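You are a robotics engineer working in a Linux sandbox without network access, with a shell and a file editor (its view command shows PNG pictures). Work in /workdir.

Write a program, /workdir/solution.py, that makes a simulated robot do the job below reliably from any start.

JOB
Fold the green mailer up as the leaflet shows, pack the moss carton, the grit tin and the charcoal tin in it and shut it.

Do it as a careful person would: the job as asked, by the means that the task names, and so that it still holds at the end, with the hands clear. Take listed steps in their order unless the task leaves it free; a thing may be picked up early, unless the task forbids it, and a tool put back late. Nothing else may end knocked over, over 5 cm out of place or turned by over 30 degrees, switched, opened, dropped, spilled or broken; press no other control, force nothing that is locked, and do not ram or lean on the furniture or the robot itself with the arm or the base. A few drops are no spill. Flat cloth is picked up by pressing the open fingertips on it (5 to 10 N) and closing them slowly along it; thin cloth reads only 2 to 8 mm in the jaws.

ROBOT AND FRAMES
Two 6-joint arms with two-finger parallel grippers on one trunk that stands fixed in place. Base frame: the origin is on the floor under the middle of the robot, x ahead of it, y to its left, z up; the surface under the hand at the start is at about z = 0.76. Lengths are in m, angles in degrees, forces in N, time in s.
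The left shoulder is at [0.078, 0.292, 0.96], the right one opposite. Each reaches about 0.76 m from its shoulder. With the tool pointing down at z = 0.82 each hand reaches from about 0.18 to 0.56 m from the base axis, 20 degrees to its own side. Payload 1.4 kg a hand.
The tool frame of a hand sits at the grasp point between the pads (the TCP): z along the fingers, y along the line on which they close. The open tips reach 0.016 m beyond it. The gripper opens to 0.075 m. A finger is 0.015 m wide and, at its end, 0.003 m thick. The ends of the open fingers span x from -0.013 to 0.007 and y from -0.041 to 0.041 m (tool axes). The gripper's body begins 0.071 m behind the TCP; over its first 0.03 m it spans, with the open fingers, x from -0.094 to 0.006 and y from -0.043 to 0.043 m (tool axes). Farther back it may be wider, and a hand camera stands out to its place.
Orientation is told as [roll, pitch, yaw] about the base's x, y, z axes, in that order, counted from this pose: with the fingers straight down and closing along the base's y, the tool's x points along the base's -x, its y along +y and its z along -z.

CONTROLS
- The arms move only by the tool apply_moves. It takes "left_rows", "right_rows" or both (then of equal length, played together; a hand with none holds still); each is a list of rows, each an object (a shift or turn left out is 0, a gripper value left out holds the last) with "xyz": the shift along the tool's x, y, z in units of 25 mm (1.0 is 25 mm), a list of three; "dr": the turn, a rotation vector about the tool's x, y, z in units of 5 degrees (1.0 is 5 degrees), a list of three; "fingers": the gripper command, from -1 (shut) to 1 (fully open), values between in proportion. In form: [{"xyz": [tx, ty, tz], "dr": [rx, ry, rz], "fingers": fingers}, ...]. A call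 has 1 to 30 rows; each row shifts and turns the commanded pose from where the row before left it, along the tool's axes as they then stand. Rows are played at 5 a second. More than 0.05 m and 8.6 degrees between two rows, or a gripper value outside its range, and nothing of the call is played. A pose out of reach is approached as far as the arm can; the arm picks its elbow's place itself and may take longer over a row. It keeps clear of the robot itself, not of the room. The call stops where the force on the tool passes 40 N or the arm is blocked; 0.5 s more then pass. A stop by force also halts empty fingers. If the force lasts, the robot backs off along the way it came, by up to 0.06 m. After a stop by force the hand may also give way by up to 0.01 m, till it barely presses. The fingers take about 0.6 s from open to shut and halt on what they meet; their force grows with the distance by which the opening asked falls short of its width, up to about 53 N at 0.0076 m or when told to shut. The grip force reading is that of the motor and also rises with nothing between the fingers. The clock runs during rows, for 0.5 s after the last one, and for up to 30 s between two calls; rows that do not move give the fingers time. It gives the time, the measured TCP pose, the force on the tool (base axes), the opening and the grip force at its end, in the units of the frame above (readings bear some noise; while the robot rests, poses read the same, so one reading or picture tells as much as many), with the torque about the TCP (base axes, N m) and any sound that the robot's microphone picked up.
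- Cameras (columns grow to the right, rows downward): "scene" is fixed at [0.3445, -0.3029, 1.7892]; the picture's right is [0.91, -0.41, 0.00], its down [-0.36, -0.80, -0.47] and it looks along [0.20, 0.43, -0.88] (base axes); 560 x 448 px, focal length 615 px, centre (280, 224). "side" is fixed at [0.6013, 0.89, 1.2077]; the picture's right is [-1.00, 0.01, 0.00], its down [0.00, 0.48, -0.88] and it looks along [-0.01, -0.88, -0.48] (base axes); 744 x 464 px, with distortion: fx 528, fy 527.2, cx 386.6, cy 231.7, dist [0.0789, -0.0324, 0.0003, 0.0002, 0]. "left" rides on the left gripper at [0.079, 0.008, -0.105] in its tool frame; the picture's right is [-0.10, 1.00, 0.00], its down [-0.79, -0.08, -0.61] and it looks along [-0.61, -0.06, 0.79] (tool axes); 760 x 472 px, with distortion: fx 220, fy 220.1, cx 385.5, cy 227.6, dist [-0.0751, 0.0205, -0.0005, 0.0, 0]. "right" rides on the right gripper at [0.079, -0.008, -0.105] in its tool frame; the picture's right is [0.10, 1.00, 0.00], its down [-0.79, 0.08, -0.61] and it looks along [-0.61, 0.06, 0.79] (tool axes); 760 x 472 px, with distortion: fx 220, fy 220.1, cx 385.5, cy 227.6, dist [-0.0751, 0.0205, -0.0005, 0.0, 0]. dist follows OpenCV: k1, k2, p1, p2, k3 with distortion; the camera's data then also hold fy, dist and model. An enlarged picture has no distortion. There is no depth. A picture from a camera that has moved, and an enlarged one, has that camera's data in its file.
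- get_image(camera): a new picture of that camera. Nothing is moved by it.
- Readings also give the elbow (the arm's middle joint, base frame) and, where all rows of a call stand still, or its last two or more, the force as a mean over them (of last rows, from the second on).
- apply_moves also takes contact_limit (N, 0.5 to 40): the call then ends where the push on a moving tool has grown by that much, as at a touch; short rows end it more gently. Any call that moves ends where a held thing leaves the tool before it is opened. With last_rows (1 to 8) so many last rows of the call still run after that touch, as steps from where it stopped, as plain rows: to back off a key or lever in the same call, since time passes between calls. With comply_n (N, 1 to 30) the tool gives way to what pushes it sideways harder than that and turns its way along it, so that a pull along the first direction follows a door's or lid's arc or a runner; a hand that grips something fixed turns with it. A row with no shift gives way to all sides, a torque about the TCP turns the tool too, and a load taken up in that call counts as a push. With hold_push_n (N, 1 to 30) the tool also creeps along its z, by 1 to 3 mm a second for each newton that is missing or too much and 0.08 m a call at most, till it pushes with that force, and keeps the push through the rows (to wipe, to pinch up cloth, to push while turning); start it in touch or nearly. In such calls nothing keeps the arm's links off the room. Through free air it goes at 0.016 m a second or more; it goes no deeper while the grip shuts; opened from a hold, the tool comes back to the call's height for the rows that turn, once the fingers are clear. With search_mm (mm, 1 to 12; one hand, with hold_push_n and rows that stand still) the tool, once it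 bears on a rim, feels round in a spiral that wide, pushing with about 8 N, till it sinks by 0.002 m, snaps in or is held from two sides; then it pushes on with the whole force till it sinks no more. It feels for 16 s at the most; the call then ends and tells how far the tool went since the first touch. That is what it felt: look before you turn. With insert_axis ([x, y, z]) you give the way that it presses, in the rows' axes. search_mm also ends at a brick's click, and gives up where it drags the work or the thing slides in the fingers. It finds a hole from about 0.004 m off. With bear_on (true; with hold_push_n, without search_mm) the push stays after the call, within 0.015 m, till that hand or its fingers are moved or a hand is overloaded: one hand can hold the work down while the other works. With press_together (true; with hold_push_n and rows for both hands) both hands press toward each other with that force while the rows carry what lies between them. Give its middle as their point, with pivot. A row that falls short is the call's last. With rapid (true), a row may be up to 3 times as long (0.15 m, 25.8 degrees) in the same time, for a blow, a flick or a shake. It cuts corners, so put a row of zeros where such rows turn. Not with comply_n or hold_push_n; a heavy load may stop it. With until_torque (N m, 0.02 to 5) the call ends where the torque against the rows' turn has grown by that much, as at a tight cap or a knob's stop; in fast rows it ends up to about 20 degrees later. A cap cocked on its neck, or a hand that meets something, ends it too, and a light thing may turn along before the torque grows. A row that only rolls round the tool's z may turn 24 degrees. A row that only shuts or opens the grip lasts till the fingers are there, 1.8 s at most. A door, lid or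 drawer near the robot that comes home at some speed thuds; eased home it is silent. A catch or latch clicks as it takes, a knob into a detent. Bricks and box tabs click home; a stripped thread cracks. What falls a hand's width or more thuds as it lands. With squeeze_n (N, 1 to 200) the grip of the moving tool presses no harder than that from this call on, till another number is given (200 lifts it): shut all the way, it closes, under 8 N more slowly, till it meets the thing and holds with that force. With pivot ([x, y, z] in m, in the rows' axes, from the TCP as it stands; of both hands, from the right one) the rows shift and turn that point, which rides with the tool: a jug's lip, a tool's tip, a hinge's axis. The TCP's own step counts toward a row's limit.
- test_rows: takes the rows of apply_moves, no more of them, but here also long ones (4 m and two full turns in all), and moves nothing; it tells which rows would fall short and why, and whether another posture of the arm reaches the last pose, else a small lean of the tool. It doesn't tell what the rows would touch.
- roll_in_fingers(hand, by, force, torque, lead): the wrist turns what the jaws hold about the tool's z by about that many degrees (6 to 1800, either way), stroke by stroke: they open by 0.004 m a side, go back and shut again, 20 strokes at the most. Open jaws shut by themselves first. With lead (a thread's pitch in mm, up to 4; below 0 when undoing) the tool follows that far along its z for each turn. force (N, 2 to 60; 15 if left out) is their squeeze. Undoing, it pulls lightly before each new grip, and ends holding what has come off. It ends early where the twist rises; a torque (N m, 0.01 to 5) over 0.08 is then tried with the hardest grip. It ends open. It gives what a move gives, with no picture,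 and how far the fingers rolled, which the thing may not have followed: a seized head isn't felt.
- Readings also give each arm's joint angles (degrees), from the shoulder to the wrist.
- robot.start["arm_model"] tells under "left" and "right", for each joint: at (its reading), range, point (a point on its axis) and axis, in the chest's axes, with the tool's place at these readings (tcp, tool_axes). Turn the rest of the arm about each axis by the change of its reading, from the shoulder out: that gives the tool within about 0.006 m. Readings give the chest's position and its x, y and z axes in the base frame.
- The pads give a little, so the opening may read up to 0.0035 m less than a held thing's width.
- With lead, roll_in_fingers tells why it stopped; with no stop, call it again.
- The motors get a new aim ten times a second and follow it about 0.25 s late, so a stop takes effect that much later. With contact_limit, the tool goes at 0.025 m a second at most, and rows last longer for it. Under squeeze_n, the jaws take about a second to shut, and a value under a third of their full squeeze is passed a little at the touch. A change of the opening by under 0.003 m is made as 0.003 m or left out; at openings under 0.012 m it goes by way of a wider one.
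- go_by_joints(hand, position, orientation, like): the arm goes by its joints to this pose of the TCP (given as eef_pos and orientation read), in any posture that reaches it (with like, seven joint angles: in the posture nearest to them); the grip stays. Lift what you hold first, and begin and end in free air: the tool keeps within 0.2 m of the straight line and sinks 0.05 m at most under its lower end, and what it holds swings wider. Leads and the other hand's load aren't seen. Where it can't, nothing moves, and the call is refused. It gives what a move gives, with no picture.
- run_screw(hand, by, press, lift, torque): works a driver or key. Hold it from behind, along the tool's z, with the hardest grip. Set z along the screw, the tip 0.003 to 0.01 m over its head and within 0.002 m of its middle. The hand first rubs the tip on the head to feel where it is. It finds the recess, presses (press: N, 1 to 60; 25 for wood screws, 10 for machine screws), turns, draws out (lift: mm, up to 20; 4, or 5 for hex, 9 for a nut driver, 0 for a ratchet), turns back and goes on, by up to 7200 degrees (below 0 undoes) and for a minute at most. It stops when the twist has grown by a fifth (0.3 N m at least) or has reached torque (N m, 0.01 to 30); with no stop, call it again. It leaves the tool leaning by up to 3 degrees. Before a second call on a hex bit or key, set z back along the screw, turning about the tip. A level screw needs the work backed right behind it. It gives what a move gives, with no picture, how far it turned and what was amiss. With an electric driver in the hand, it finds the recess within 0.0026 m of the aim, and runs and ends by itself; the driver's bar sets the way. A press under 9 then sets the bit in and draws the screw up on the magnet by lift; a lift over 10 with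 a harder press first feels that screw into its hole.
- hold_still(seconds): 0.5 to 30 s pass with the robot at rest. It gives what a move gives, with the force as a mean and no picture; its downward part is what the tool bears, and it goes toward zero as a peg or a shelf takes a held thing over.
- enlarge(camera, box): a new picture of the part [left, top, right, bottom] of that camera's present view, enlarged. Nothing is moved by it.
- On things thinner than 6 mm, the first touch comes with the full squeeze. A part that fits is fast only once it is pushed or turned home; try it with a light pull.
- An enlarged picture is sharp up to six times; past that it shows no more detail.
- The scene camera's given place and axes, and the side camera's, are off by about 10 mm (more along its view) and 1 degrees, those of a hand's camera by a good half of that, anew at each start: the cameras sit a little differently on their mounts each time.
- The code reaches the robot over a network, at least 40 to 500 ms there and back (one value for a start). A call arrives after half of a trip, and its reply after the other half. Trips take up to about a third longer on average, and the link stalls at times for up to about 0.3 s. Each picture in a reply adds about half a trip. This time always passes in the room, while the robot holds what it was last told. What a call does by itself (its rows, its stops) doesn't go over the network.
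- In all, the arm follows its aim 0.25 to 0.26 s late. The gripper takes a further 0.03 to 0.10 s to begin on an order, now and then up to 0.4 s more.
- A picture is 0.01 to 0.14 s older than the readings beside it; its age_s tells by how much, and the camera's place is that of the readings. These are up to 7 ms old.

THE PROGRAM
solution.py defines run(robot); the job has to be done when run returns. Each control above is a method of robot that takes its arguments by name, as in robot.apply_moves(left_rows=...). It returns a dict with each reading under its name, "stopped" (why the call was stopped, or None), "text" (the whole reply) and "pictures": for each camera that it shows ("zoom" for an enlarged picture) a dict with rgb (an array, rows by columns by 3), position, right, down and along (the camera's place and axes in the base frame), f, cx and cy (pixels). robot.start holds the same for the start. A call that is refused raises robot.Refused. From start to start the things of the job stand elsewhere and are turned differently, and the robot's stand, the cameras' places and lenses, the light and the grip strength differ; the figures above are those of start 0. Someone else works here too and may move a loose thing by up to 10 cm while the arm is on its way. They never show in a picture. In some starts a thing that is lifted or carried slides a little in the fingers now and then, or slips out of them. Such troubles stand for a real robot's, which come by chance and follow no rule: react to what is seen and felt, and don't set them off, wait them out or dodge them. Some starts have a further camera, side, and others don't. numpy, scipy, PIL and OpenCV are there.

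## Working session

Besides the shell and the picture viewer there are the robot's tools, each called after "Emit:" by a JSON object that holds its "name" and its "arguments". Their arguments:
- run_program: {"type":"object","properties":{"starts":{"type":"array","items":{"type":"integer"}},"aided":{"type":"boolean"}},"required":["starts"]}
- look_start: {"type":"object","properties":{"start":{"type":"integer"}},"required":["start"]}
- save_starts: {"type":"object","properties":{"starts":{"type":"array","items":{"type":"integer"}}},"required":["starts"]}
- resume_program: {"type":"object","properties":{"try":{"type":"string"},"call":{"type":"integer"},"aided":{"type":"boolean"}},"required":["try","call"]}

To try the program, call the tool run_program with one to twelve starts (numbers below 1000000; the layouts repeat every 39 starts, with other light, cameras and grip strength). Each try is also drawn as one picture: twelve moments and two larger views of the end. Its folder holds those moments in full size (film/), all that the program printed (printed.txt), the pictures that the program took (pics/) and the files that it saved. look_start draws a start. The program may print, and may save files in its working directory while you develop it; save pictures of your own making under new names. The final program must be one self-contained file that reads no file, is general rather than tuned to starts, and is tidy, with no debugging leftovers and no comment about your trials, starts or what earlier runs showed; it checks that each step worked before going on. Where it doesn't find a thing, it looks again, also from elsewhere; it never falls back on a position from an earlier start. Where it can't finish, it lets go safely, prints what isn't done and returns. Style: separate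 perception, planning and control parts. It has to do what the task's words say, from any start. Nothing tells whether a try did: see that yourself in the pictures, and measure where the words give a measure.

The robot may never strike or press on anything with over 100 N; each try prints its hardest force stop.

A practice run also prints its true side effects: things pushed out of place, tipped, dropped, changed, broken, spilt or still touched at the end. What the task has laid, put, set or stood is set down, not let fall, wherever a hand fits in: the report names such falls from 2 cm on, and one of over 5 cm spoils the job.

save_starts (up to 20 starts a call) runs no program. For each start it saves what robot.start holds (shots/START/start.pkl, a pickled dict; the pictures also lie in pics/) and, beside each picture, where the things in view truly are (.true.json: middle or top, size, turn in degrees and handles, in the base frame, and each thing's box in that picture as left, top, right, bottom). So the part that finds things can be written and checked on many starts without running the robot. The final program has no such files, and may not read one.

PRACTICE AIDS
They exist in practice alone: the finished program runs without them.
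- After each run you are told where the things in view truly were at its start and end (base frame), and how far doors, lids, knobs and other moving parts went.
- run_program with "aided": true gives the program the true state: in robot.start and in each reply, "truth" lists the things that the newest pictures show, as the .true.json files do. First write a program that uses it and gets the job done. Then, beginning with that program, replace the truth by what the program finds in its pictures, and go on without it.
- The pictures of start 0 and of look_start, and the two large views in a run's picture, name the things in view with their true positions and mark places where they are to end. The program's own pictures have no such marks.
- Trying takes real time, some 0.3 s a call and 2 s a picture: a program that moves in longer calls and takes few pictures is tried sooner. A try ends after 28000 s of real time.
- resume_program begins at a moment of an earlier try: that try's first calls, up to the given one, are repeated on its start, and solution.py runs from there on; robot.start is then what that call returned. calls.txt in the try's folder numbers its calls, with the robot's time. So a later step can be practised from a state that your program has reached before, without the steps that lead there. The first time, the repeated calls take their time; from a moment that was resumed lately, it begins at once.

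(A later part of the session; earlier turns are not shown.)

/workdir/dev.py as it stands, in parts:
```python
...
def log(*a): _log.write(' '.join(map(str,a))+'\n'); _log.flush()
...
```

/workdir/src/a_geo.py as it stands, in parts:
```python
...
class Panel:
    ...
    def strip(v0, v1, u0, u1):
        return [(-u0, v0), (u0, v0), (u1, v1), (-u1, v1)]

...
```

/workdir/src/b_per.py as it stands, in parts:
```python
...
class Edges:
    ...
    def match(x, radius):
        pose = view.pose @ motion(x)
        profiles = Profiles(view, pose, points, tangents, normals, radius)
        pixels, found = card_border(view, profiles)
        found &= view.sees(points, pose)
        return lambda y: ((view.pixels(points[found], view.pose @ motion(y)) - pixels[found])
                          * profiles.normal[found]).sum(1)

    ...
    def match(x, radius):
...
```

Emit:
{"name": "run_program", "arguments": {"starts": [1,5,9,11,15,20], "aided": true}}

```text
start 1: the program ran to its end; ended at 567 s after 313 calls; force stops 1, the hardest at 40 N; side effects: refill right side is still touched; picture: runs/062_start1/film.png
truly, at the start (base frame, m): green mailer middle [0.292, 0.037, 0.721], turned -120.0 degrees; moss carton middle [0.368, -0.283, 0.736], turned 94.0 degrees; green mailer inside top [0.296, 0.035, 0.723], turned -120.0 degrees; grit tin middle [0.287, -0.293, 0.735], turned 102.0 degrees; charcoal tin middle [0.45, -0.274, 0.736], turned 101.0 degrees; green mailer front wall middle [0.216, 0.081, 0.721], turned to 0.0 degrees (shut 90.0, open 0.0); goods tray middle [0.368, -0.283, 0.725], turned 97.0 degrees; green mailer right outer wall middle [0.229, -0.072, 0.721], turned to -0.0 degrees (shut 90.0, open 0.0); green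 mailer back wall middle [0.37, -0.008, 0.721], turned to -0.0 degrees (shut 90.0, open 0.0); green mailer right front ear middle [0.159, -0.019, 0.721], turned to -0.0 degrees (shut 90.0, open 0.0); green mailer right back ear middle [0.311, -0.106, 0.721], turned to 0.0 degrees (shut 90.0, open 0.0); green mailer right wall top middle [0.212, -0.103, 0.721], turned to -0.0 degrees (shut 90.0, open 0.0); green mailer left outer wall middle [0.355, 0.146, 0.721], turned to -0.0 degrees (shut 90.0, open 0.0); green mailer left front ear middle [0.274, 0.18, 0.721], turned to -0.0 degrees (shut 90.0, open 0.0); green mailer left back ear middle [0.426, 0.093, 0.721], turned to 0.0 degrees (shut 90.0, open 0.0); green mailer right inner wall middle [0.194, -0.134, 0.721], turned to 0.0 degrees (shut 90.0, open 0.0)
truly, at the end (base frame, m): green mailer middle [0.353, 0.059, 0.722], turned -72.0 degrees; moss carton middle [0.368, -0.283, 0.736], turned 94.0 degrees; green mailer inside top [0.356, 0.06, 0.723], turned -72.0 degrees; grit tin middle [0.287, -0.293, 0.735], turned 102.0 degrees; charcoal tin middle [0.45, -0.274, 0.736], turned 101.0 degrees; green mailer right wall top middle [0.404, -0.095, 0.721], turned to 1.0 degrees (shut 90.0, open 0.0); green mailer right inner wall middle [0.415, -0.128, 0.723], turned to 0.9 degrees (shut 90.0, open 0.0); green mailer right outer wall middle [0.392, -0.061, 0.721], turned to -0.1 degrees (shut 90.0, open 0.0); green mailer right front ear middle [0.346, -0.043, 0.757], turned to 80.0 degrees (shut 90.0, open 0.0); green mailer tuck flap middle [0.506, 0.11, 0.889], turned to 1.0 degrees (shut 90.0, open 0.0); green mailer left lid wing middle [0.442, 0.2, 0.812], turned to 0.0 degrees (shut 90.0, open 0.0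); green mailer right back ear middle [0.466, -0.025, 0.74], turned to -0.3 degrees (shut 90.0, open 0.0); green mailer lid middle [0.476, 0.099, 0.812], turned to 29.5 degrees (shut 90.0, open 0.0); green mailer left back ear middle [0.385, 0.172, 0.76], turned to 73.8 degrees (shut 90.0, open 0.0); green mailer front wall middle [0.293, 0.039, 0.753], turned to 78.2 degrees (shut 90.0, open 0.0); green mailer right lid wing middle [0.509, -0.001, 0.812], turned to 1.0 degrees (shut 90.0, open 0.0)
truly, parts that move: green mailer front wall turns from 90 (shut) to 0 (open) degrees: 0 at the start, 0 to 140.2 on the way, 78.2 at the end; green mailer right outer wall turns from 90 (shut) to 0 (open) degrees: -0 at the start, -0.1 to 2.5 on the way, -0.1 at the end; green mailer back wall turns from 90 (shut) to 0 (open) degrees: -0 at the start, -0.2 to 73.3 on the way, 25.2 at the end; green mailer right front ear turns from 90 (shut) to 0 (open) degrees: -0 at the start, -7.8 to 150.3 on the way, 80 at the end; green mailer right back ear turns from 90 (shut) to 0 (open) degrees: 0 at the start, -4.4 to 1.3 on the way, -0.3 at the end; green mailer right wall top turns from 90 (shut) to 0 (open) degrees: -0 at the start, -0.2 to 5.4 on the way, 1 at the end; green mailer left outer wall turns from 90 (shut) to 0 (open) degrees: -0 at the start, -0 to 0.7 on the way, 0 at the end; green mailer left front ear turns from 90 (shut) to 0 (open) degrees: -0 at the start, -7.8 to 141.8 on the way, 76.3 at the end

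start 5: the program ran to its end; ended at 537 s after 284 calls; force stops 2, the hardest at 40 N; side effects: refill front is still touched; picture: runs/062_start5/film.png
truly, at the start (base frame, m): green mailer middle [0.353, 0.237, 0.721], turned -64.0 degrees; moss carton middle [0.4, -0.132, 0.736], turned -63.0 degrees; green mailer inside top [0.356, 0.239, 0.723], turned -64.0 degrees; grit tin middle [0.471, -0.091, 0.735], turned -55.0 degrees; charcoal tin middle [0.329, -0.173, 0.736], turned -56.0 degrees; goods tray middle [0.4, -0.132, 0.725], turned -60.0 degrees; green mailer front wall middle [0.273, 0.198, 0.721], turned to 0.0 degrees (shut 90.0, open 0.0); green mailer right outer wall middle [0.408, 0.124, 0.721], turned to -0.0 degrees (shut 90.0, open 0.0); green mailer right front ear middle [0.324, 0.095, 0.721], turned to -0.0 degrees (shut 90.0, open 0.0); green mailer back wall middle [0.433, 0.276, 0.721], turned to -0.0 degrees (shut 90.0, open 0.0); green mailer right wall top middle [0.424, 0.092, 0.721], turned to 0.0 degrees (shut 90.0, open 0.0); green mailer right inner wall middle [0.439, 0.06, 0.721], turned to 0.0 degrees (shut 90.0, open 0.0); green mailer right back ear middle [0.482, 0.172, 0.721], turned to 0.0 degrees (shut 90.0, open 0.0); green mailer left outer wall middle [0.297, 0.35, 0.721], turned to -0.0 degrees (shut 90.0, open 0.0); green mailer left front ear middle [0.223, 0.302, 0.721], turned to -0.0 degrees (shut 90.0, open 0.0); green mailer left back ear middle [0.381, 0.379, 0.721], turned to 0.0 degrees (shut 90.0, open 0.0)
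truly, at the end (base frame, m): green mailer middle [0.466, 0.218, 0.722], turned -92.0 degrees; moss carton middle [0.4, -0.132, 0.736], turned -63.0 degrees; green mailer inside top [0.47, 0.218, 0.723], turned -92.0 degrees; grit tin middle [0.471, -0.091, 0.735], turned -55.0 degrees; charcoal tin middle [0.329, -0.173, 0.736], turned -56.0 degrees; green mailer right front ear middle [0.431, 0.125, 0.753], turned to 79.7 degrees (shut 90.0, open 0.0); green mailer right outer wall middle [0.462, 0.093, 0.722], turned to 0.3 degrees (shut 90.0, open 0.0); green mailer front wall middle [0.41, 0.221, 0.754], turned to 89.5 degrees (shut 90.0, open 0.0); green mailer left front ear middle [0.438, 0.314, 0.753], turned to 78.5 degrees (shut 90.0, open 0.0); green mailer right wall top middle [0.461, 0.057, 0.722], turned to 1.1 degrees (shut 90.0, open 0.0); green mailer right inner wall middle [0.459, 0.021, 0.723], turned to 0.9 degrees (shut 90.0, open 0.0); green mailer right back ear middle [0.532, 0.101, 0.75], turned to -1.0 degrees (shut 90.0, open 0.0); green mailer left outer wall middle [0.471, 0.344, 0.722], turned to 0.0 degrees (shut 90.0, open 0.0); green mailer left back ear middle [0.517, 0.312, 0.76], turned to 76.6 degrees (shut 90.0, open 0.0); green mailer left wall top middle [0.472, 0.38, 0.722], turned to 0.0 degrees (shut 90.0, open 0.0); green mailer back wall middle [0.536, 0.216, 0.751], turned to 65.5 degrees (shut 90.0, open 0.0)
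truly, parts that move: green mailer front wall turns from 90 (shut) to 0 (open) degrees: 0 at the start, -0.1 to 143.7 on the way, 89.5 at the end; green mailer right outer wall turns from 90 (shut) to 0 (open) degrees: -0 at the start, -0.1 to 2.5 on the way, 0.3 at the end; green mailer right front ear turns from 90 (shut) to 0 (open) degrees: -0 at the start, -15.4 to 138.7 on the way, 79.7 at the end; green mailer back wall turns from 90 (shut) to 0 (open) degrees: -0 at the start, -1.2 to 73.5 on the way, 65.5 at the end; green mailer right wall top turns from 90 (shut) to 0 (open) degrees: 0 at the start, -0.1 to 5.8 on the way, 1.1 at the end; green mailer right inner wall turns from 90 (shut) to 0 (open) degrees: 0 at the start, 0 to 1.2 on the way, 0.9 at the end; green mailer right back ear turns from 90 (shut) to 0 (open) degrees: 0 at the start, -1.1 to 1.3 on the way, -1 at the end; green mailer left outer wall turns from 90 (shut) to 0 (open) degrees: -0 at the start, -0 to 0.2 on the way, 0 at the end

start 9: the program ran to its end; ended at 528 s after 311 calls; force stops 2, the hardest at 40 N; side effects: refill front is still touched; picture: runs/062_start9/film.png
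truly, at the start (base frame, m): green mailer middle [0.448, 0.122, 0.721], turned -91.0 degrees; moss carton middle [0.462, -0.236, 0.736], turned 67.0 degrees; green mailer inside top [0.452, 0.122, 0.723], turned -91.0 degrees; grit tin middle [0.385, -0.208, 0.735], turned 75.0 degrees; charcoal tin middle [0.539, -0.264, 0.736], turned 74.0 degrees; green mailer right front ear middle [0.358, 0.009, 0.721], turned to -0.0 degrees (shut 90.0, open 0.0); green mailer front wall middle [0.359, 0.124, 0.721], turned to 0.0 degrees (shut 90.0, open 0.0); green mailer right outer wall middle [0.445, -0.004, 0.721], turned to -0.0 degrees (shut 90.0, open 0.0); green mailer right wall top middle [0.445, -0.039, 0.721], turned to 0.0 degrees (shut 90.0, open 0.0); green mailer right inner wall middle [0.444, -0.075, 0.721], turned to 0.0 degrees (shut 90.0, open 0.0); green mailer left front ear middle [0.363, 0.239, 0.721], turned to -0.0 degrees (shut 90.0, open 0.0); green mailer right back ear middle [0.533, 0.005, 0.721], turned to 0.0 degrees (shut 90.0, open 0.0); green mailer back wall middle [0.537, 0.12, 0.721], turned to -0.0 degrees (shut 90.0, open 0.0); green mailer left outer wall middle [0.451, 0.248, 0.721], turned to -0.0 degrees (shut 90.0, open 0.0); green mailer left wall top middle [0.452, 0.284, 0.721], turned to 0.0 degrees (shut 90.0, open 0.0); goods tray middle [0.462, -0.236, 0.725], turned 70.0 degrees
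truly, at the end (base frame, m): green mailer middle [0.411, 0.111, 0.721], turned -89.0 degrees; moss carton middle [0.462, -0.236, 0.736], turned 67.0 degrees; green mailer inside top [0.415, 0.111, 0.723], turned -89.0 degrees; grit tin middle [0.385, -0.208, 0.735], turned 75.0 degrees; charcoal tin middle [0.539, -0.264, 0.736], turned 74.0 degrees; green mailer left front ear middle [0.378, 0.206, 0.753], turned to 79.6 degrees (shut 90.0, open 0.0); green mailer left outer wall middle [0.409, 0.237, 0.722], turned to 0.1 degrees (shut 90.0, open 0.0); green mailer front wall middle [0.354, 0.111, 0.754], turned to 89.4 degrees (shut 90.0, open 0.0); green mailer right front ear middle [0.38, 0.017, 0.753], turned to 80.4 degrees (shut 90.0, open 0.0); green mailer left wall top middle [0.409, 0.273, 0.722], turned to 0.0 degrees (shut 90.0, open 0.0); green mailer left inner wall middle [0.409, 0.309, 0.722], turned to -0.0 degrees (shut 90.0, open 0.0); green mailer left back ear middle [0.47, 0.208, 0.761], turned to 76.2 degrees (shut 90.0, open 0.0); green mailer right outer wall middle [0.412, -0.015, 0.722], turned to 0.3 degrees (shut 90.0, open 0.0); green mailer right wall top middle [0.412, -0.05, 0.722], turned to 1.1 degrees (shut 90.0, open 0.0); green mailer back wall middle [0.489, 0.112, 0.745], turned to 46.9 degrees (shut 90.0, open 0.0); green mailer right back ear middle [0.49, -0.003, 0.744], turned to -1.3 degrees (shut 90.0, open 0.0)
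truly, parts that move: green mailer right front ear turns from 90 (shut) to 0 (open) degrees: -0 at the start, -13.5 to 145.2 on the way, 80.4 at the end; green mailer front wall turns from 90 (shut) to 0 (open) degrees: 0 at the start, 0 to 142.9 on the way, 89.4 at the end; green mailer right outer wall turns from 90 (shut) to 0 (open) degrees: -0 at the start, -0.1 to 2.5 on the way, 0.3 at the end; green mailer right wall top turns from 90 (shut) to 0 (open) degrees: 0 at the start, -0.2 to 5.5 on the way, 1.1 at the end; green mailer right inner wall turns from 90 (shut) to 0 (open) degrees: 0 at the start, -0.1 to 1.1 on the way, 0.9 at the end; green mailer left front ear turns from 90 (shut) to 0 (open) degrees: -0 at the start, -13.5 to 141.2 on the way, 79.6 at the end; green mailer right back ear turns from 90 (shut) to 0 (open) degrees: 0 at the start, -2.7 to 1.3 on the way, -1.3 at the end; green mailer back wall turns from 90 (shut) to 0 (open) degrees: -0 at the start, -0.4 to 77.4 on the way, 46.9 at the end

start 11: the program ran to its end; ended at 509 s after 280 calls; force stops 1, the hardest at 40 N; side effects: refill front is still touched; picture: runs/062_start11/film.png
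truly, at the start (base frame, m): green mailer middle [0.362, 0.157, 0.721], turned -102.0 degrees; moss carton middle [0.433, -0.202, 0.736], turned -33.0 degrees; green mailer inside top [0.366, 0.156, 0.723], turned -102.0 degrees; grit tin middle [0.474, -0.131, 0.735], turned -25.0 degrees; charcoal tin middle [0.392, -0.273, 0.736], turned -26.0 degrees; goods tray middle [0.433, -0.202, 0.725], turned -30.0 degrees; green mailer back wall middle [0.449, 0.139, 0.721], turned to -0.0 degrees (shut 90.0, open 0.0); green mailer front wall middle [0.275, 0.174, 0.721], turned to 0.0 degrees (shut 90.0, open 0.0); green mailer right outer wall middle [0.336, 0.033, 0.721], turned to -0.0 degrees (shut 90.0, open 0.0); green mailer left outer wall middle [0.387, 0.28, 0.721], turned to -0.0 degrees (shut 90.0, open 0.0); green mailer right inner wall middle [0.322, -0.037, 0.721], turned to 0.0 degrees (shut 90.0, open 0.0); green mailer right back ear middle [0.424, 0.026, 0.721], turned to 0.0 degrees (shut 90.0, open 0.0); green mailer left back ear middle [0.471, 0.252, 0.721], turned to 0.0 degrees (shut 90.0, open 0.0); green mailer right front ear middle [0.253, 0.062, 0.721], turned to -0.0 degrees (shut 90.0, open 0.0); green mailer left front ear middle [0.299, 0.287, 0.721], turned to -0.0 degrees (shut 90.0, open 0.0); green mailer right wall top middle [0.329, -0.002, 0.721], turned to 0.0 degrees (shut 90.0, open 0.0)
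truly, at the end (base frame, m): green mailer middle [0.46, 0.16, 0.722], turned -94.0 degrees; moss carton middle [0.437, -0.203, 0.736], turned -35.0 degrees; green mailer inside top [0.464, 0.159, 0.723], turned -94.0 degrees; grit tin middle [0.48, -0.134, 0.735], turned -27.0 degrees; charcoal tin middle [0.394, -0.273, 0.736], turned -28.0 degrees; green mailer right back ear middle [0.502, 0.063, 0.761], turned to 80.8 degrees (shut 90.0, open 0.0); green mailer right outer wall middle [0.452, 0.034, 0.723], turned to 2.9 degrees (shut 90.0, open 0.0); green mailer left front ear middle [0.434, 0.256, 0.753], turned to 80.2 degrees (shut 90.0, open 0.0); green mailer front wall middle [0.403, 0.163, 0.754], turned to 88.9 degrees (shut 90.0, open 0.0); green mailer right wall top middle [0.449, -0.002, 0.725], turned to 1.5 degrees (shut 90.0, open 0.0); green mailer right front ear middle [0.421, 0.067, 0.753], turned to 77.4 degrees (shut 90.0, open 0.0); green mailer right inner wall middle [0.447, -0.037, 0.729], turned to 1.6 degrees (shut 90.0, open 0.0); green mailer right lid wing middle [0.562, 0.047, 0.829], turned to 1.0 degrees (shut 90.0, open 0.0); green mailer left outer wall middle [0.468, 0.285, 0.722], turned to 0.5 degrees (shut 90.0, open 0.0); green mailer left back ear middle [0.514, 0.252, 0.76], turned to 77.9 degrees (shut 90.0, open 0.0); green mailer back wall middle [0.531, 0.155, 0.751], turned to 63.3 degrees (shut 90.0, open 0.0)
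truly, parts that move: green mailer back wall turns from 90 (shut) to 0 (open) degrees: -0 at the start, -1.2 to 74.3 on the way, 63.3 at the end; green mailer front wall turns from 90 (shut) to 0 (open) degrees: 0 at the start, 0 to 146.3 on the way, 88.9 at the end; green mailer right outer wall turns from 90 (shut) to 0 (open) degrees: -0 at the start, -0.1 to 3 on the way, 2.9 at the end; green mailer left outer wall turns from 90 (shut) to 0 (open) degrees: -0 at the start, -0 to 0.5 on the way, 0.5 at the end; green mailer right inner wall turns from 90 (shut) to 0 (open) degrees: 0 at the start, 0 to 4.5 on the way, 1.6 at the end; green mailer right back ear turns from 90 (shut) to 0 (open) degrees: 0 at the start, -1.2 to 142.4 on the way, 80.8 at the end; green mailer left back ear turns from 90 (shut) to 0 (open) degrees: 0 at the start, -0.9 to 140.7 on the way, 77.9 at the end; green mailer right front ear turns from 90 (shut) to 0 (open) degrees: -0 at the start, -22.9 to 140.2 on the way, 77.4 at the end

start 15: the program ran to its end; ended at 513 s after 291 calls; force stops 0; side effects: none; picture: runs/062_start15/film.png
truly, at the start (base frame, m): green mailer middle [0.3, 0.289, 0.721], turned -96.0 degrees; moss carton middle [0.314, -0.078, 0.736], turned -110.0 degrees; green mailer inside top [0.304, 0.289, 0.723], turned -96.0 degrees; grit tin middle [0.393, -0.101, 0.735], turned -102.0 degrees; charcoal tin middle [0.236, -0.054, 0.736], turned -103.0 degrees; plant guide card middle [0.174, -0.631, 0.829], turned -158.0 degrees; green mailer front wall middle [0.212, 0.299, 0.721], turned to 0.0 degrees (shut 90.0, open 0.0); green mailer back wall middle [0.389, 0.279, 0.721], turned to -0.0 degrees (shut 90.0, open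 0.0); green mailer right outer wall middle [0.286, 0.164, 0.721], turned to -0.0 degrees (shut 90.0, open 0.0); green mailer right front ear middle [0.2, 0.184, 0.721], turned to -0.0 degrees (shut 90.0, open 0.0); green mailer right back ear middle [0.375, 0.165, 0.721], turned to 0.0 degrees (shut 90.0, open 0.0); green mailer right wall top middle [0.282, 0.128, 0.721], turned to 0.0 degrees (shut 90.0, open 0.0); green mailer left outer wall middle [0.314, 0.414, 0.721], turned to -0.0 degrees (shut 90.0, open 0.0); clip jar clip middle [0.279, -0.72, 0.882], turned to 150.0 degrees (shut 0.0, open 150.0); green mailer left front ear middle [0.225, 0.413, 0.721], turned to -0.0 degrees (shut 90.0, open 0.0); green mailer left back ear middle [0.4, 0.394, 0.721], turned to 0.0 degrees (shut 90.0, open 0.0)
truly, at the end (base frame, m): green mailer middle [0.41, 0.306, 0.722], turned -101.0 degrees; moss carton middle [0.314, -0.078, 0.736], turned -110.0 degrees; green mailer inside top [0.414, 0.306, 0.723], turned -101.0 degrees; grit tin middle [0.393, -0.101, 0.735], turned -102.0 degrees; charcoal tin middle [0.236, -0.054, 0.736], turned -103.0 degrees; green mailer front wall middle [0.34, 0.32, 0.75], turned to 63.4 degrees (shut 90.0, open 0.0); green mailer left front ear middle [0.362, 0.433, 0.749], turned to 0.0 degrees (shut 90.0, open 0.0); green mailer right front ear middle [0.319, 0.207, 0.749], turned to -0.0 degrees (shut 90.0, open 0.0); green mailer left outer wall middle [0.433, 0.43, 0.722], turned to 0.1 degrees (shut 90.0, open 0.0); plant guide card middle [0.174, -0.631, 0.829], turned -158.0 degrees; green mailer left wall top middle [0.44, 0.465, 0.722], turned to -0.0 degrees (shut 90.0, open 0.0); green mailer left inner wall middle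 [0.447, 0.5, 0.722], turned to -0.0 degrees (shut 90.0, open 0.0); green mailer right outer wall middle [0.386, 0.183, 0.722], turned to 0.1 degrees (shut 90.0, open 0.0); green mailer back wall middle [0.497, 0.29, 0.722], turned to -0.3 degrees (shut 90.0, open 0.0); green mailer left back ear middle [0.517, 0.403, 0.722], turned to 0.0 degrees (shut 90.0, open 0.0); green mailer right wall top middle [0.379, 0.148, 0.722], turned to -0.1 degrees (shut 90.0, open 0.0)
truly, parts that move: green mailer front wall turns from 90 (shut) to 0 (open) degrees: 0 at the start, 0 to 133.3 on the way, 63.4 at the end; green mailer back wall turns from 90 (shut) to 0 (open) degrees: -0 at the start, -0.3 to 0.1 on the way, -0.3 at the end; green mailer right outer wall turns from 90 (shut) to 0 (open) degrees: -0 at the start, -0 to 0.2 on the way, 0.1 at the end; green mailer right front ear turns from 90 (shut) to 0 (open) degrees: -0 at the start, -0 to -0 on the way, -0 at the end; green mailer right back ear turns from 90 (shut) to 0 (open) degrees: 0 at the start, 0 to 0 on the way, 0 at the end; green mailer right wall top turns from 90 (shut) to 0 (open) degrees: 0 at the start, -0.1 to 0 on the way, -0.1 at the end; green mailer left outer wall turns from 90 (shut) to 0 (open) degrees: -0 at the start, -0 to 0.2 on the way, 0.1 at the end; clip jar clip turns from 0 (shut) to 150 (open) degrees: 150 at the start, 150 to 150 on the way, 150 at the end

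start 20: the program ran to its end; ended at 544 s after 304 calls; force stops 3, the hardest at 41 N; side effects: refill front is still touched; picture: runs/062_start20/film.png
truly, at the start (base frame, m): green mailer middle [0.402, 0.104, 0.721], turned -87.0 degrees; moss carton middle [0.341, -0.272, 0.736], turned 6.0 degrees; green mailer inside top [0.406, 0.104, 0.723], turned -87.0 degrees; grit tin middle [0.328, -0.191, 0.735], turned 14.0 degrees; charcoal tin middle [0.353, -0.353, 0.736], turned 13.0 degrees; green mailer front wall middle [0.314, 0.099, 0.721], turned to 0.0 degrees (shut 90.0, open 0.0); green mailer right front ear middle [0.321, -0.016, 0.721], turned to -0.0 degrees (shut 90.0, open 0.0); green mailer right outer wall middle [0.409, -0.022, 0.721], turned to -0.0 degrees (shut 90.0, open 0.0); goods tray middle [0.341, -0.272, 0.725], turned 9.0 degrees; green mailer left front ear middle [0.308, 0.214, 0.721], turned to -0.0 degrees (shut 90.0, open 0.0); green mailer right wall top middle [0.411, -0.058, 0.721], turned to 0.0 degrees (shut 90.0, open 0.0); green mailer right inner wall middle [0.413, -0.093, 0.721], turned to 0.0 degrees (shut 90.0, open 0.0); green mailer left outer wall middle [0.395, 0.23, 0.721], turned to -0.0 degrees (shut 90.0, open 0.0); green mailer back wall middle [0.491, 0.109, 0.721], turned to -0.0 degrees (shut 90.0, open 0.0); green mailer right back ear middle [0.496, -0.006, 0.721], turned to 0.0 degrees (shut 90.0, open 0.0); green mailer left wall top middle [0.393, 0.266, 0.721], turned to 0.0 degrees (shut 90.0, open 0.0)
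truly, at the end (base frame, m): green mailer middle [0.414, 0.079, 0.721], turned -77.0 degrees; moss carton middle [0.341, -0.272, 0.736], turned 6.0 degrees; green mailer inside top [0.418, 0.08, 0.723], turned -77.0 degrees; grit tin middle [0.328, -0.191, 0.735], turned 14.0 degrees; charcoal tin middle [0.353, -0.353, 0.736], turned 13.0 degrees; green mailer left front ear middle [0.361, 0.165, 0.753], turned to 77.1 degrees (shut 90.0, open 0.0); green mailer left outer wall middle [0.386, 0.202, 0.722], turned to 0.0 degrees (shut 90.0, open 0.0); green mailer front wall middle [0.359, 0.066, 0.754], turned to 89.6 degrees (shut 90.0, open 0.0); green mailer left wall top middle [0.378, 0.236, 0.722], turned to 0.0 degrees (shut 90.0, open 0.0); green mailer right front ear middle [0.379, -0.047, 0.753], turned to -12.4 degrees (shut 90.0, open 0.0); green mailer left inner wall middle [0.37, 0.271, 0.722], turned to 0.0 degrees (shut 90.0, open 0.0); green mailer left back ear middle [0.451, 0.205, 0.752], turned to -0.6 degrees (shut 90.0, open 0.0); green mailer right outer wall middle [0.442, -0.044, 0.722], turned to 0.0 degrees (shut 90.0, open 0.0); green mailer back wall middle [0.477, 0.093, 0.753], turned to 75.4 degrees (shut 90.0, open 0.0); green mailer right wall top middle [0.45, -0.079, 0.722], turned to 1.0 degrees (shut 90.0, open 0.0); green mailer right back ear middle [0.503, -0.019, 0.752], turned to -0.6 degrees (shut 90.0, open 0.0)
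truly, parts that move: green mailer front wall turns from 90 (shut) to 0 (open) degrees: 0 at the start, -0.5 to 148.4 on the way, 89.6 at the end; green mailer right front ear turns from 90 (shut) to 0 (open) degrees: -0 at the start, -27.8 to 0.2 on the way, -12.4 at the end; green mailer right outer wall turns from 90 (shut) to 0 (open) degrees: -0 at the start, -0.1 to 2.5 on the way, 0 at the end; green mailer left front ear turns from 90 (shut) to 0 (open) degrees: -0 at the start, -27.8 to 143.2 on the way, 77.1 at the end; green mailer right wall top turns from 90 (shut) to 0 (open) degrees: 0 at the start, -0.1 to 5.6 on the way, 1 at the end; green mailer right inner wall turns from 90 (shut) to 0 (open) degrees: 0 at the start, -0.1 to 1.1 on the way, 1 at the end; green mailer left outer wall turns from 90 (shut) to 0 (open) degrees: -0 at the start, -0 to 0.4 on the way, 0 at the end; green mailer back wall turns from 90 (shut) to 0 (open) degrees: -0 at the start, -0.4 to 76.9 on the way, 75.4 at the end
```

```bash
cd /workdir; cat runs/062*/log.txt | grep VAR | sort -k2,4 | sed 's/  */ /g' | cut -c1-110; for d in runs/062*; do echo "## $d"; grep "==\|FAILED\|GAVE\|OVER" $d/log.txt | sed 's/ real.*//; s/the //g; s/Bump.*\[/Bump [/' | cut -c1-110 | tr '\n' '|'; echo; done
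```

```text
 VAR 16 18 5 op 66.7 gf 4.9 rot [ 0.8 -0.6 -0.3] [ 0.1 -0.6 -0.1] dx [0.2 2.8 0.2]
 VAR 16 18 5 op 69.4 gf 3.4 rot [-0.8 -0.9 -0.1] [-0.6 -0.8 -0.1] dx [ 0.5 -1. 0.2]
 VAR 16 18 5 op 69.4 gf 4.2 rot [ 0.6 -1.3 0.3] [ 0.6 -1.3 0.2] dx [-0.2 0.6 -0. ]
 VAR 16 18 5 op 69.6 gf 3.6 rot [ 0.2 -1.5 0.8] [ 0.1 -1.5 0.6] dx [ 1. -0.3 0.3]
 VAR 16 18 5 op 72.5 gf 4.2 rot [ 0.5 -0.5 0.1] [ 0.5 -0.5 0.1] dx [0.1 0.2 0.1]
 VAR 16 18 5 op 72.9 gf 6.4 rot [ 0.4 -2. 0.2] [ 0.4 -2. 0.2] dx [ 0.1 -0. 0.1]
 VAR 18 14 12 op 65.4 gf 8.4 rot [ 0.8 -0.9 -0.1] [ 0.4 -0.7 0.1] dx [-0.6 2.3 0.3]
 VAR 18 14 12 op 65.5 gf 9.7 rot [ 0.8 -0.9 -0.2] [ 0.7 -0.7 -0.1] dx [-0.5 0.3 -0.2]
 VAR 18 14 12 op 66.4 gf 13.7 rot [-1. -1.7 -0.2] [-0.7 -1.2 -0.3] dx [ 0.8 -1.3 0.1]
 VAR 18 14 12 op 67.1 gf 9.1 rot [ 0.7 -0.4 -0.3] [ 0.2 -0.4 -0. ] dx [-0.3 2. 0.1]
 VAR 18 14 12 op 67.5 gf 10.3 rot [ 0.6 -0.3 0.2] [ 0.4 -0.3 0.1] dx [0.2 0.3 0.1]
 VAR 18 14 12 op 69.7 gf 10.5 rot [ 0.4 -0.7 0.1] [ 0.3 -0.7 0.1] dx [0.2 0.7 0.1]
 VAR 21 14 7 STOP op 69.0
 VAR 21 14 7 op 64.5 gf 8.0 rot [ 0.9 -0.5 -0.3] [ 0.4 -0.6 -0.3] dx [0.6 2.5 0.3]
 VAR 21 14 7 op 66.6 gf 5.5 rot [-1.3 -1. 0.2] [-0.8 -1. 0.2] dx [ 0.3 -2.3 0.1]
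 VAR 21 14 7 op 69.2 gf 5.1 rot [ 0.6 -0.3 0.2] [ 0.5 -0.2 0.2] dx [-0.2 0.1 0. ]
 VAR 21 14 7 op 69.6 gf 6.2 rot [ 0.4 -1.5 1. ] [ 0.2 -1.5 0.9] dx [ 0.3 0.2 -0. ]
 VAR 21 14 7 op 71.3 gf 6.3 rot [ 0.5 -2. 0.2] [ 0.4 -2. 0.1] dx [0.2 0.2 0. ]
 VAR 21 22 7 op 63.0 gf 8.4 rot [ 0.5 -0.7 -0.2] [ 0.3 -0.6 -0.2] dx [-0.1 1.9 0.1]
 VAR 21 22 7 op 63.8 gf 7.3 rot [ 0.6 -0.5 -0.3] [ 0.1 -0.4 -0.3] dx [-0.3 0.7 0.1]
 VAR 21 22 7 op 67.8 gf 8.4 rot [ 0.6 -0.4 0. ] [ 0.4 -0.5 0. ] dx [-0.2 -0.3 -0. ]
 VAR 21 22 7 op 69.2 gf 3.7 rot [-0.8 -1.7 -0. ] [-0.8 -1.7 -0.1] dx [-0.9 1.2 0.8]
 VAR 21 22 7 op 69.5 gf 10.3 rot [ 0.4 -0.9 -0.2] [ 0.3 -0.8 -0.2] dx [0.7 0.6 0.2]
 VAR 21 22 7 op 72.9 gf 4.3 rot [ 0.7 -1.1 0.1] [ 0.6 -1. 0.2] dx [-0.1 -0.5 0.2]
 VAR 21 8 7 STOP op 71.7
 VAR 21 8 7 op 65.7 gf 8.5 rot [-1.3 -1. 0.1] [-0.9 -1. 0. ] dx [ 0.1 -3.6 0.2]
 VAR 21 8 7 op 66.7 gf 6.3 rot [ 0.9 -0.7 -0.1] [ 0.4 -0.7 -0.1] dx [0. 2.7 0.4]
 VAR 21 8 7 op 68.4 gf 9.2 rot [ 0.6 -1.2 0.3] [ 0.4 -1.2 0.4] dx [ 0.1 0.5 -0.1]
 VAR 21 8 7 op 68.9 gf 6.5 rot [ 0.7 -0.5 0. ] [ 0.5 -0.5 0. ] dx [-0.5 0.5 -0.4]
 VAR 21 8 7 op 70.2 gf 8.3 rot [ 1.1 -1. 0.6] [ 1.1 -1.1 0.6] dx [-0.2 0.1 -0. ]
 VAR 21 8 7 op 72.7 gf 6.5 rot [ 0.4 -2.1 0.5] [ 0.4 -2. 0.5] dx [-0.1 -0.5 -0. ]
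 VAR 26 14 12 STOP op 68.3
 VAR 26 14 12 STOP op 68.7
 VAR 26 14 12 STOP op 69.2
 VAR 26 14 12 op 66.2 gf 15.9 rot [ 1.9 -1. -0.2] [ 1.2 -1. -0.2] dx [0.4 3.4 0.7]
 VAR 26 14 12 op 67.9 gf 8.7 rot [ 1.4 -0.8 0.3] [ 1.3 -0.8 0.3] dx [0. 0.5 0.1]
 VAR 26 14 12 op 68.6 gf 13.0 rot [ 0.9 -0.2 -0.1] [ 0.7 0. -0.1] dx [ 0.4 -0.1 -0.2]
## runs/062_start1
== find mailer and goods 0 0s|== raise front wall 36 64s|== set mailer where both hands reach it 138 267s|== lift lid 158 296s|== raise back wall 187 347s|== stand front wall upright 203 378s|== turn left front ear in 210 403s|== turn left back ear in 235 440s|== turn right front ear in 242 450s|== turn right back ear in 269 490s|== turn right back ear in 277 502s|== raise back wall 285 512s|OVER 313 567s|
## runs/062_start11
== find mailer and goods 0 0s|== raise front wall 37 63s|== set mailer where both hands reach it 133 251s|== lift lid 154 282s|== raise back wall 183 335s|== stand front wall upright 202 374s|== turn left front ear in 210 401s|== turn left back ear in 236 442s|== turn right front ear in 244 453s|== turn right back ear in 271 496s|OVER 280 508s|
## runs/062_start15
== find mailer and goods 0 0s|== raise front wall 36 59s|FAILED 112 Bump ['raise_front', 'press_on', 'follow', 'follow', 'play']|  RECOVER 112|== raise front wall 121 242s|FAILED 146 Bump ['raise_front', 'press_on', 'follow', 'follow', 'play']|  RECOVER 146|== raise front wall 155 302s|FAILED 163 Bump ['raise_front', 'press_on', 'follow', 'follow', 'play']|  RECOVER 163|== raise front wall 172 330s|== set mailer where both hands reach it 194 369s|FAILED 207 Trouble('right hand has not got hold of wall') ['set_out', 'grip']|  RECOVER 207|== set mailer where both hands reach it 216 405s|FAILED 222 Trouble('right hand has not got hold of wall') ['set_out',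 'grip']|  RECOVER 222|== set mailer where both hands reach it 231 427s|FAILED 237 Trouble('right hand has not got hold of wall') ['set_out', 'grip']|  RECOVER 237|== set mailer where both hands reach it 246 449s|FAILED 252 Trouble('right hand has not got hold of wall') ['set_out', 'grip']|  RECOVER 252|== set mailer where both hands reach it 261 470s|FAILED 267 Trouble('right hand has not got hold of wall') ['set_out', 'grip']|  RECOVER 267|== set mailer where both hands reach it 276 491s|FAILED 282 Trouble('right hand has not got hold of wall') ['set_out', 'grip']|  RECOVER 282|GAVE UP Trouble('could not set mailer where both hands reach it')|
## runs/062_start20
== find mailer and goods 0 0s|== raise front wall 36 59s|FAILED 82 Bump ['raise_front', 'lever', 'lever', 'follow', 'follow', 'play']|  RECOVER 82|== raise front wall 91 186s|FAILED 135 Bump ['raise_front', 'perform', 'run', 'follow', 'follow', 'play']|  RECOVER 135|== raise front wall 145 277s|FAILED 153 Bump ['raise_front', 'lever', 'lever', 'follow', 'follow', 'play']|  RECOVER 153|== raise front wall 162 296s|== set mailer where both hands reach it 204 366s|== lift lid 225 397s|== raise back wall 254 448s|== stand front wall upright 271 481s|== turn left front ear in 279 506s|OVER 304 543s|
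## runs/062_start5
== find mailer and goods 0 0s|== raise front wall 36 64s|FAILED 98 Bump ['raise_front', 'lever', 'lever', 'follow', 'follow', 'play']|  RECOVER 98|== raise front wall 107 204s|== set mailer where both hands reach it 149 277s|== lift lid 170 311s|== raise back wall 199 366s|== stand front wall upright 216 404s|== turn left front ear in 223 431s|== turn left back ear in 249 476s|== turn right front ear in 256 488s|OVER 284 536s|
## runs/062_start9
== find mailer and goods 0 0s|== raise front wall 36 58s|== set mailer where both hands reach it 121 229s|== lift lid 142 260s|== raise back wall 171 309s|== stand front wall upright 188 342s|== turn left front ear in 195 365s|== turn left back ear in 220 402s|== turn right front ear in 229 414s|== turn right back ear in 256 454s|== turn right back ear in 264 465s|FAILED 264 NoWay('no hand gets at place') ['turn_ear', 'options', 'ranked']|  RECOVER 264|== set mailer where both hands reach it 275 480s|== turn left front ear in 289 497s|OVER 311 528s|
```

```bash
cd /workdir; cat > lg <<'E'
#!/bin/bash
# ./lg RUN FROM_CALL TO_CALL
python3 - "$@" <<'P'
import sys,glob,re
f=glob.glob(f'/workdir/runs/{sys.argv[1]}/log.txt')[0]; a,b=int(sys.argv[2]),int(sys.argv[3]); n=0; last=''
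for l in open(f):
    if 'TXT' in l or 'KEY' in l or 'VAR' in l: continue
    m=re.match(r'\s*(?:STOP |FAILED |RECOVER )?(\d+) ',l+' ') or re.search(r'^== .* (\d+) \d+s',l)
    if m: n=int(m.group(1))
    if not a<=n<=b: continue
    l=re.sub(r'\(the readings are from after.*?now the mea\w*| real \d+|stopped in |the force on the tool passed its limit|, *-?0\.0(?=,)','',l.strip()); l=re.sub(r' +',' ',l).replace('[ ','[').replace('. ]',']').replace(' ]',']')
    l=re.sub(r'(err|P) \[([^\]]*)\]',lambda m:m.group(1)[0]+'['+' '.join('%.0f'%float(x) if m.group(1)=='err' or abs(float(x))>5 else '%.1f'%float(x) for x in m.group(2).split())+']',l).replace('-0 ','0 ').replace('-0]','0]')
    if l.startswith('FAILED'): l=re.sub(r"Bump\(.*? \[","Bump [",l)
    if 'LOOK' in l:
        k=re.sub(r'.*mv[01] ','',l) if re.search(r'mv[01]\b',l) else l
        if k==last or re.search(r'mv0$',l): continue
        last=k
    print(l[:170])
P
E
chmod +x lg; ./lg 062_start20 78 160; echo; ./lg 062_start5 90 135
```

```text
STOP 79 row 4 (left hand): at 40 N ('l', [1.0, -1.0, -1.0], [-0.0, -25.0]) ('r', [-0.0, 0.0], [0.0, 0.0])
82 lever l [-61 28 3] e[-3 3 0] P[-0.9 0.6 -1.1] op 68.3 B [1 2 1]
FAILED 82 Bump ['raise_front', 'lever', 'lever', 'follow', 'follow', 'play']
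RECOVER 82
87 181s LOOK ag0.94 [402 97] 3 e0.3/-0.4 mv3
== raise the front wall 91 186s
96 lever l [-66 28 3] e[4 -7 4] P[-0.1 0.8 -22] op 74.5 B [14 -11 -1]
98 lever l [-62 28 3] e[-9 -7 2] P[1.0 1.7 -27] op 40.3 B [9 -8 -1]
100 lever l [-39 28 -3] e[3 -10 -10] P[-0.4 0.9 -20] op 0.0 B [22 -12 3]
101 lever l [-52 28 33] e[4 -7 -1] P[-0.4 1.1 -0.2] op 74.8 B [3 -8 0]
104 212s LOOK ag0.93 [408 98] 2 e1.0/-0.2 mv8
109 lever l [-66 28 3] e[7 -10 5] P[0.3 1.0 -23] op 74.2 B [24 -19 1]
111 lever l [-62 28 3] e[-7 -8 1] P[0.9 1.7 -28] op 44.5 B [12 -13 -1]
113 lever l [-39 28 -3] e[7 -12 -10] P[-0.9 1.3 -23] op 0.0 B [19 -12 -2]
114 lever l [-51 28 33] e[4 -7 -1] P[-0.1 0.9 1.5] op 74.8 B [7 -4 -1]
117 236s LOOK ag0.93 [413 99] 1 e1.0/0.1 mv6
126 press_on r [12 -45 3] e[0 -2 1] P[0.2 0.3 -20] op 0.0 B [6 5 2]
131 run l [-130 50 -9] e[4 -9 12] P[4.3 -9 -21] op 54.6 B [13 -6 1]
STOP 132 row 6 (left hand): at 41 N ('l', [1.0, -1.0], [3.0, 1.0]) ('r', [0.0, 1.0, -1.0], [-0.0, -22.0])
135 run l [-98 50 37] e[-30 -9 -33] P[0.8 -1.5 -2.8] op 54.9 B [7 -1 3]
FAILED 135 Bump ['raise_front', 'perform', 'run', 'follow', 'follow', 'play']
RECOVER 135
140 267s LOOK ag0.89 [412 100] 1 e0.3/0.0 mv1
145 277s LOOK ag0.95 [412 99] 1 e0.2/0.1 mv1
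== raise the front wall 145 277s
STOP 150 row 12 (left hand): at 40 N (the readings are from after the stop); the commanded pose is now the me ('l', [1.0, 0.0], [-0.0, -21.0]) ('r', [-0.0, -0.0], [0.0, 0
153 lever l [-65 28 3] e[1 1 0] P[0.0 -0.1 -0.8] op 74.8 B [2 -3 0]
FAILED 153 Bump ['raise_front', 'lever', 'lever', 'follow', 'follow', 'play']
RECOVER 153

94 189s LOOK ag0.93 [410 236] 30 e0.8/-0.1 mv0 lfe=3(0) lbe=5(0)
STOP 95 row 9 (left hand): at 40 N ('l', [0.0, 1.0], [-0.0, -21.0]) ('r', [1.0, -0.0], [0.0, 0.0])
98 lever l [-66 28 3] e[2 -6 0] P[0.2 0.2 -1.0] op 75.0 B [-2 1 0]
FAILED 98 Bump ['raise_front', 'lever', 'lever', 'follow', 'follow', 'play']
RECOVER 98
103 199s LOOK ag0.92 [410 236] 30 e0.8/-0.1 mv0 lbe=5(0) lw=4?
107 204s LOOK ag0.94 [411 237] 30 e0.6/-0.2 mv2
== raise the front wall 107 204s
111 209s LOOK ag0.92 [411 237] 30 e0.9/-0.2 mv1
112 lever l [-66 28 3] e[-1 -6 -1] P[1.1 -0.5 -21] op 75.0 B [-1 3 2]
114 lever l [-62 28 3] e[0 -6 -1] P[1.4 -0.6 -26] op 70.4 B [3 -3 2]
116 lever l [-39 28 -3] e[1 -3 0] P[1.2 -0.7 -24] op 68.8 B [16 -2 2]
117 lever l [-51 28 33] e[-2 -1 -3] P[0.3 0.3 0.6] op 74.7 B [0 -2 -2]
120 230s LOOK ag0.93 [410 236] 30 e1.0/-0.0 mv2 FR=9
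124 235s LOOK ag0.94 [410 236] 30 e0.7/0.0 mv0 FR=7
128 242s LOOK ag0.91 [410 236] 30 e0.9/-0.1 mv0 FR=9
129 press_on l [12 20 3] e[5 -2 -2] P[0.7 -0.7 -23] op 0.0 B [8 -2 1]
134 run r [-131 -50 2] e[0 3 4] P[1.8 0.5 -3.6] op 55.0 B [0 8 5]
135 run r [-107 -50 31] e[-1 5 -5] P[3.1 -0.6 0.9] op 55.2 B [3 11 8]
```

```bash
cd /workdir; ./lg 062_start15 92 240
```

```text
92 lever l [-65 28 3] e[-8 -2 0] P[-0.4 -0.3 -19] op 74.4 B [2 2 1]
94 lever l [-61 28 3] e[-7 -3 -1] P[-0.9 -0.4 -22] op 64.0 B [-9 -1 2]
96 lever l [-39 28 -3] e[-5 -3 0] P[0.2 0.0 -22] op 61.6 B [-4 1 1]
97 lever l [-51 28 33] e[-2 0 -3] P[0.4 -0.4 1.6] op 74.8 B [0 2 -3]
100 208s LOOK ag0.93 [402 293] -7 e0.9/-0.3 mv0 FR=7
104 214s LOOK ag0.93 [402 293] -7 e0.8/-0.3 mv0 FR=4
108 222s LOOK ag0.89 [402 293] -7 e0.7/-0.3 mv0 FR=6
STOP 109 row 20 (right hand): the arm was blocked; the commanded pose is now the measured one ('l', [-0.0, -1.0, -1.0], [0.0, 0.0]) ('r', [4.0, 4.0, -1.0], [-0.0, -13.0])
112 press_on r [12 -45 3] e[0 0 0] P[-2.2 -3.3 -0.1] op 0.0 B [6 4 8]
FAILED 112 Bump ['raise_front', 'press_on', 'follow', 'follow', 'play']
RECOVER 112
121 242s LOOK ag0.93 [403 293] -7 e0.4/0.6 mv1 FR=5
== raise the front wall 121 242s
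126 lever l [-65 28 3] e[-6 -4 -1] P[-0.1 0.5 -22] op 74.6 B [-7 -2 1]
128 lever l [-61 28 3] e[-5 -4 -1] P[-0.5 0.3 -25] op 64.9 B [4 -1 1]
130 lever l [-39 28 -3] e[-2 -5 1] P[-0.1 0.5 -23] op 63.8 B [11 -4 0]
131 lever l [-51 28 33] e[-2 -1 -2] P[0.5 0.0 1.7] op 74.8 B [-10 3 2]
134 268s LOOK ag0.92 [402 293] -7 e0.7/0.5 mv0 FR=11
138 274s LOOK ag0.92 [402 293] -7 e0.6/0.5 mv0 FR=10
STOP 143 row 20 (right hand): the arm was blocked; the commanded pose is now the measured one ('l', [0.0, -1.0], [0.0, 0.0]) ('r', [4.0, 4.0, -0.0], [-0.0, -13.0])
146 press_on r [12 -45 3] e[14 4 -1] P[-2.2 -3.4 0.2] op 0.0 B [0 4 7]
FAILED 146 Bump ['raise_front', 'press_on', 'follow', 'follow', 'play']
RECOVER 146
== raise the front wall 155 302s
STOP 160 row 20 (right hand): the arm was blocked; the commanded pose is now the measured one ('l', [-0.0, -1.0, -0.0], [0.0, 0.0]) ('r', [4.0, 5.0, -2.0], [-0.0, -13.0])
163 press_on r [12 -45 3] e[16 4 -1] P[-2.3 -3.7 -0.0] op 0.0 B [6 -3 -1]
FAILED 163 Bump ['raise_front', 'press_on', 'follow', 'follow', 'play']
RECOVER 163
== raise the front wall 172 330s
177 press_on r [12 -45 3] e[18 4 3] P[-1.5 3.7 -16] op 0.0 B [18 12 2]
182 run l [-129 28 2] e[-8 -1 3] P[3.7 -2.2 -11] op 54.8 B [-7 1 3]
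183 run l [-105 28 30] e[-4 3 0] P[2.6 -0.5 3.6] op 55.0 B [-11 -5 -1]
184 run l [-92 28 43] e[-15 5 -4] P[3.9 -1.6 2.8] op 55.0 B [-4 -2 1]
185 run l [-77 28 51] e[-18 5 -2] P[5 -2.0 0.2] op 55.0 B [-11 5 -2]
186 run l [-63 28 54] e[-17 4 -3] P[3.9 -1.3 2.4] op 55.0 B [8 5 8]
187 run l [-48 28 54] e[-17 4 -3] P[3.7 -1.2 1.3] op 55.0 B [-1 0 3]
188 run l [-34 28 50] e[-16 4 -3] P[3.4 -1.2 0.2] op 55.0 B [3 3 5]
189 run l [-22 28 42] e[-16 4 -3] P[3.2 -1.3 -1.2] op 55.0 B [8 2 8]
191 run l [-89 28 52] e[-6 -1 1] P[0.7 -0.1 0.6] op 54.8 B [-6 2 1]
194 369s LOOK ag0.83 [404 294] -7 e0.7/0.5 mv2 FR=73
== set the mailer where both hands reach it 194 369s
196 let_go r [12 -45 3] e[17 8 8] P[-2.5 -3.6 1.7] op 0.0 B [61 17 35]
197 let_go r [12 -45 23] e[18 11 15] P[-3.0 -6 2.6] op 0.0 B [-4 0 1]
201 384s LOOK ag0.91 [403 293] -7 e0.7/0.4 mv1 FR=73
205 391s LOOK ag0.93 [403 293] -7 e0.7/0.4 mv0 FR=74
206 grip r [-67 -30 36] e[12 28 36] P[-1.6 -0.8 -3.7] op 31.9 B [21 20 23]
FAILED 207 Trouble('the right hand has not got hold of the wall') ['set_out', 'grip']
RECOVER 207
212 398s LOOK ag0.94 [407 302] -9 e0.8/-0.2 mv12 FR=73
216 405s LOOK ag0.91 [407 302] -9 e0.9/-0.2 mv0 FR=72
== set the mailer where both hands reach it 216 405s
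221 grip r [-67 -30 36] e[12 27 36] P[-1.2 0.3 -5.0] op 31.9 B [20 22 26]
FAILED 222 Trouble('the right hand has not got hold of the wall') ['set_out', 'grip']
RECOVER 222
227 420s LOOK ag0.93 [410 311] -10 e0.7/0.3 mv12 FR=72
231 427s LOOK ag0.92 [410 310] -10 e0.7/0.3 mv0 FR=72
== set the mailer where both hands reach it 231 427s
236 grip r [-68 -30 36] e[12 25 35] P[-1.4 -0.3 -3.8] op 31.9 B [15 11 13]
FAILED 237 Trouble('the right hand has not got hold of the wall') ['set_out', 'grip']
RECOVER 237
```

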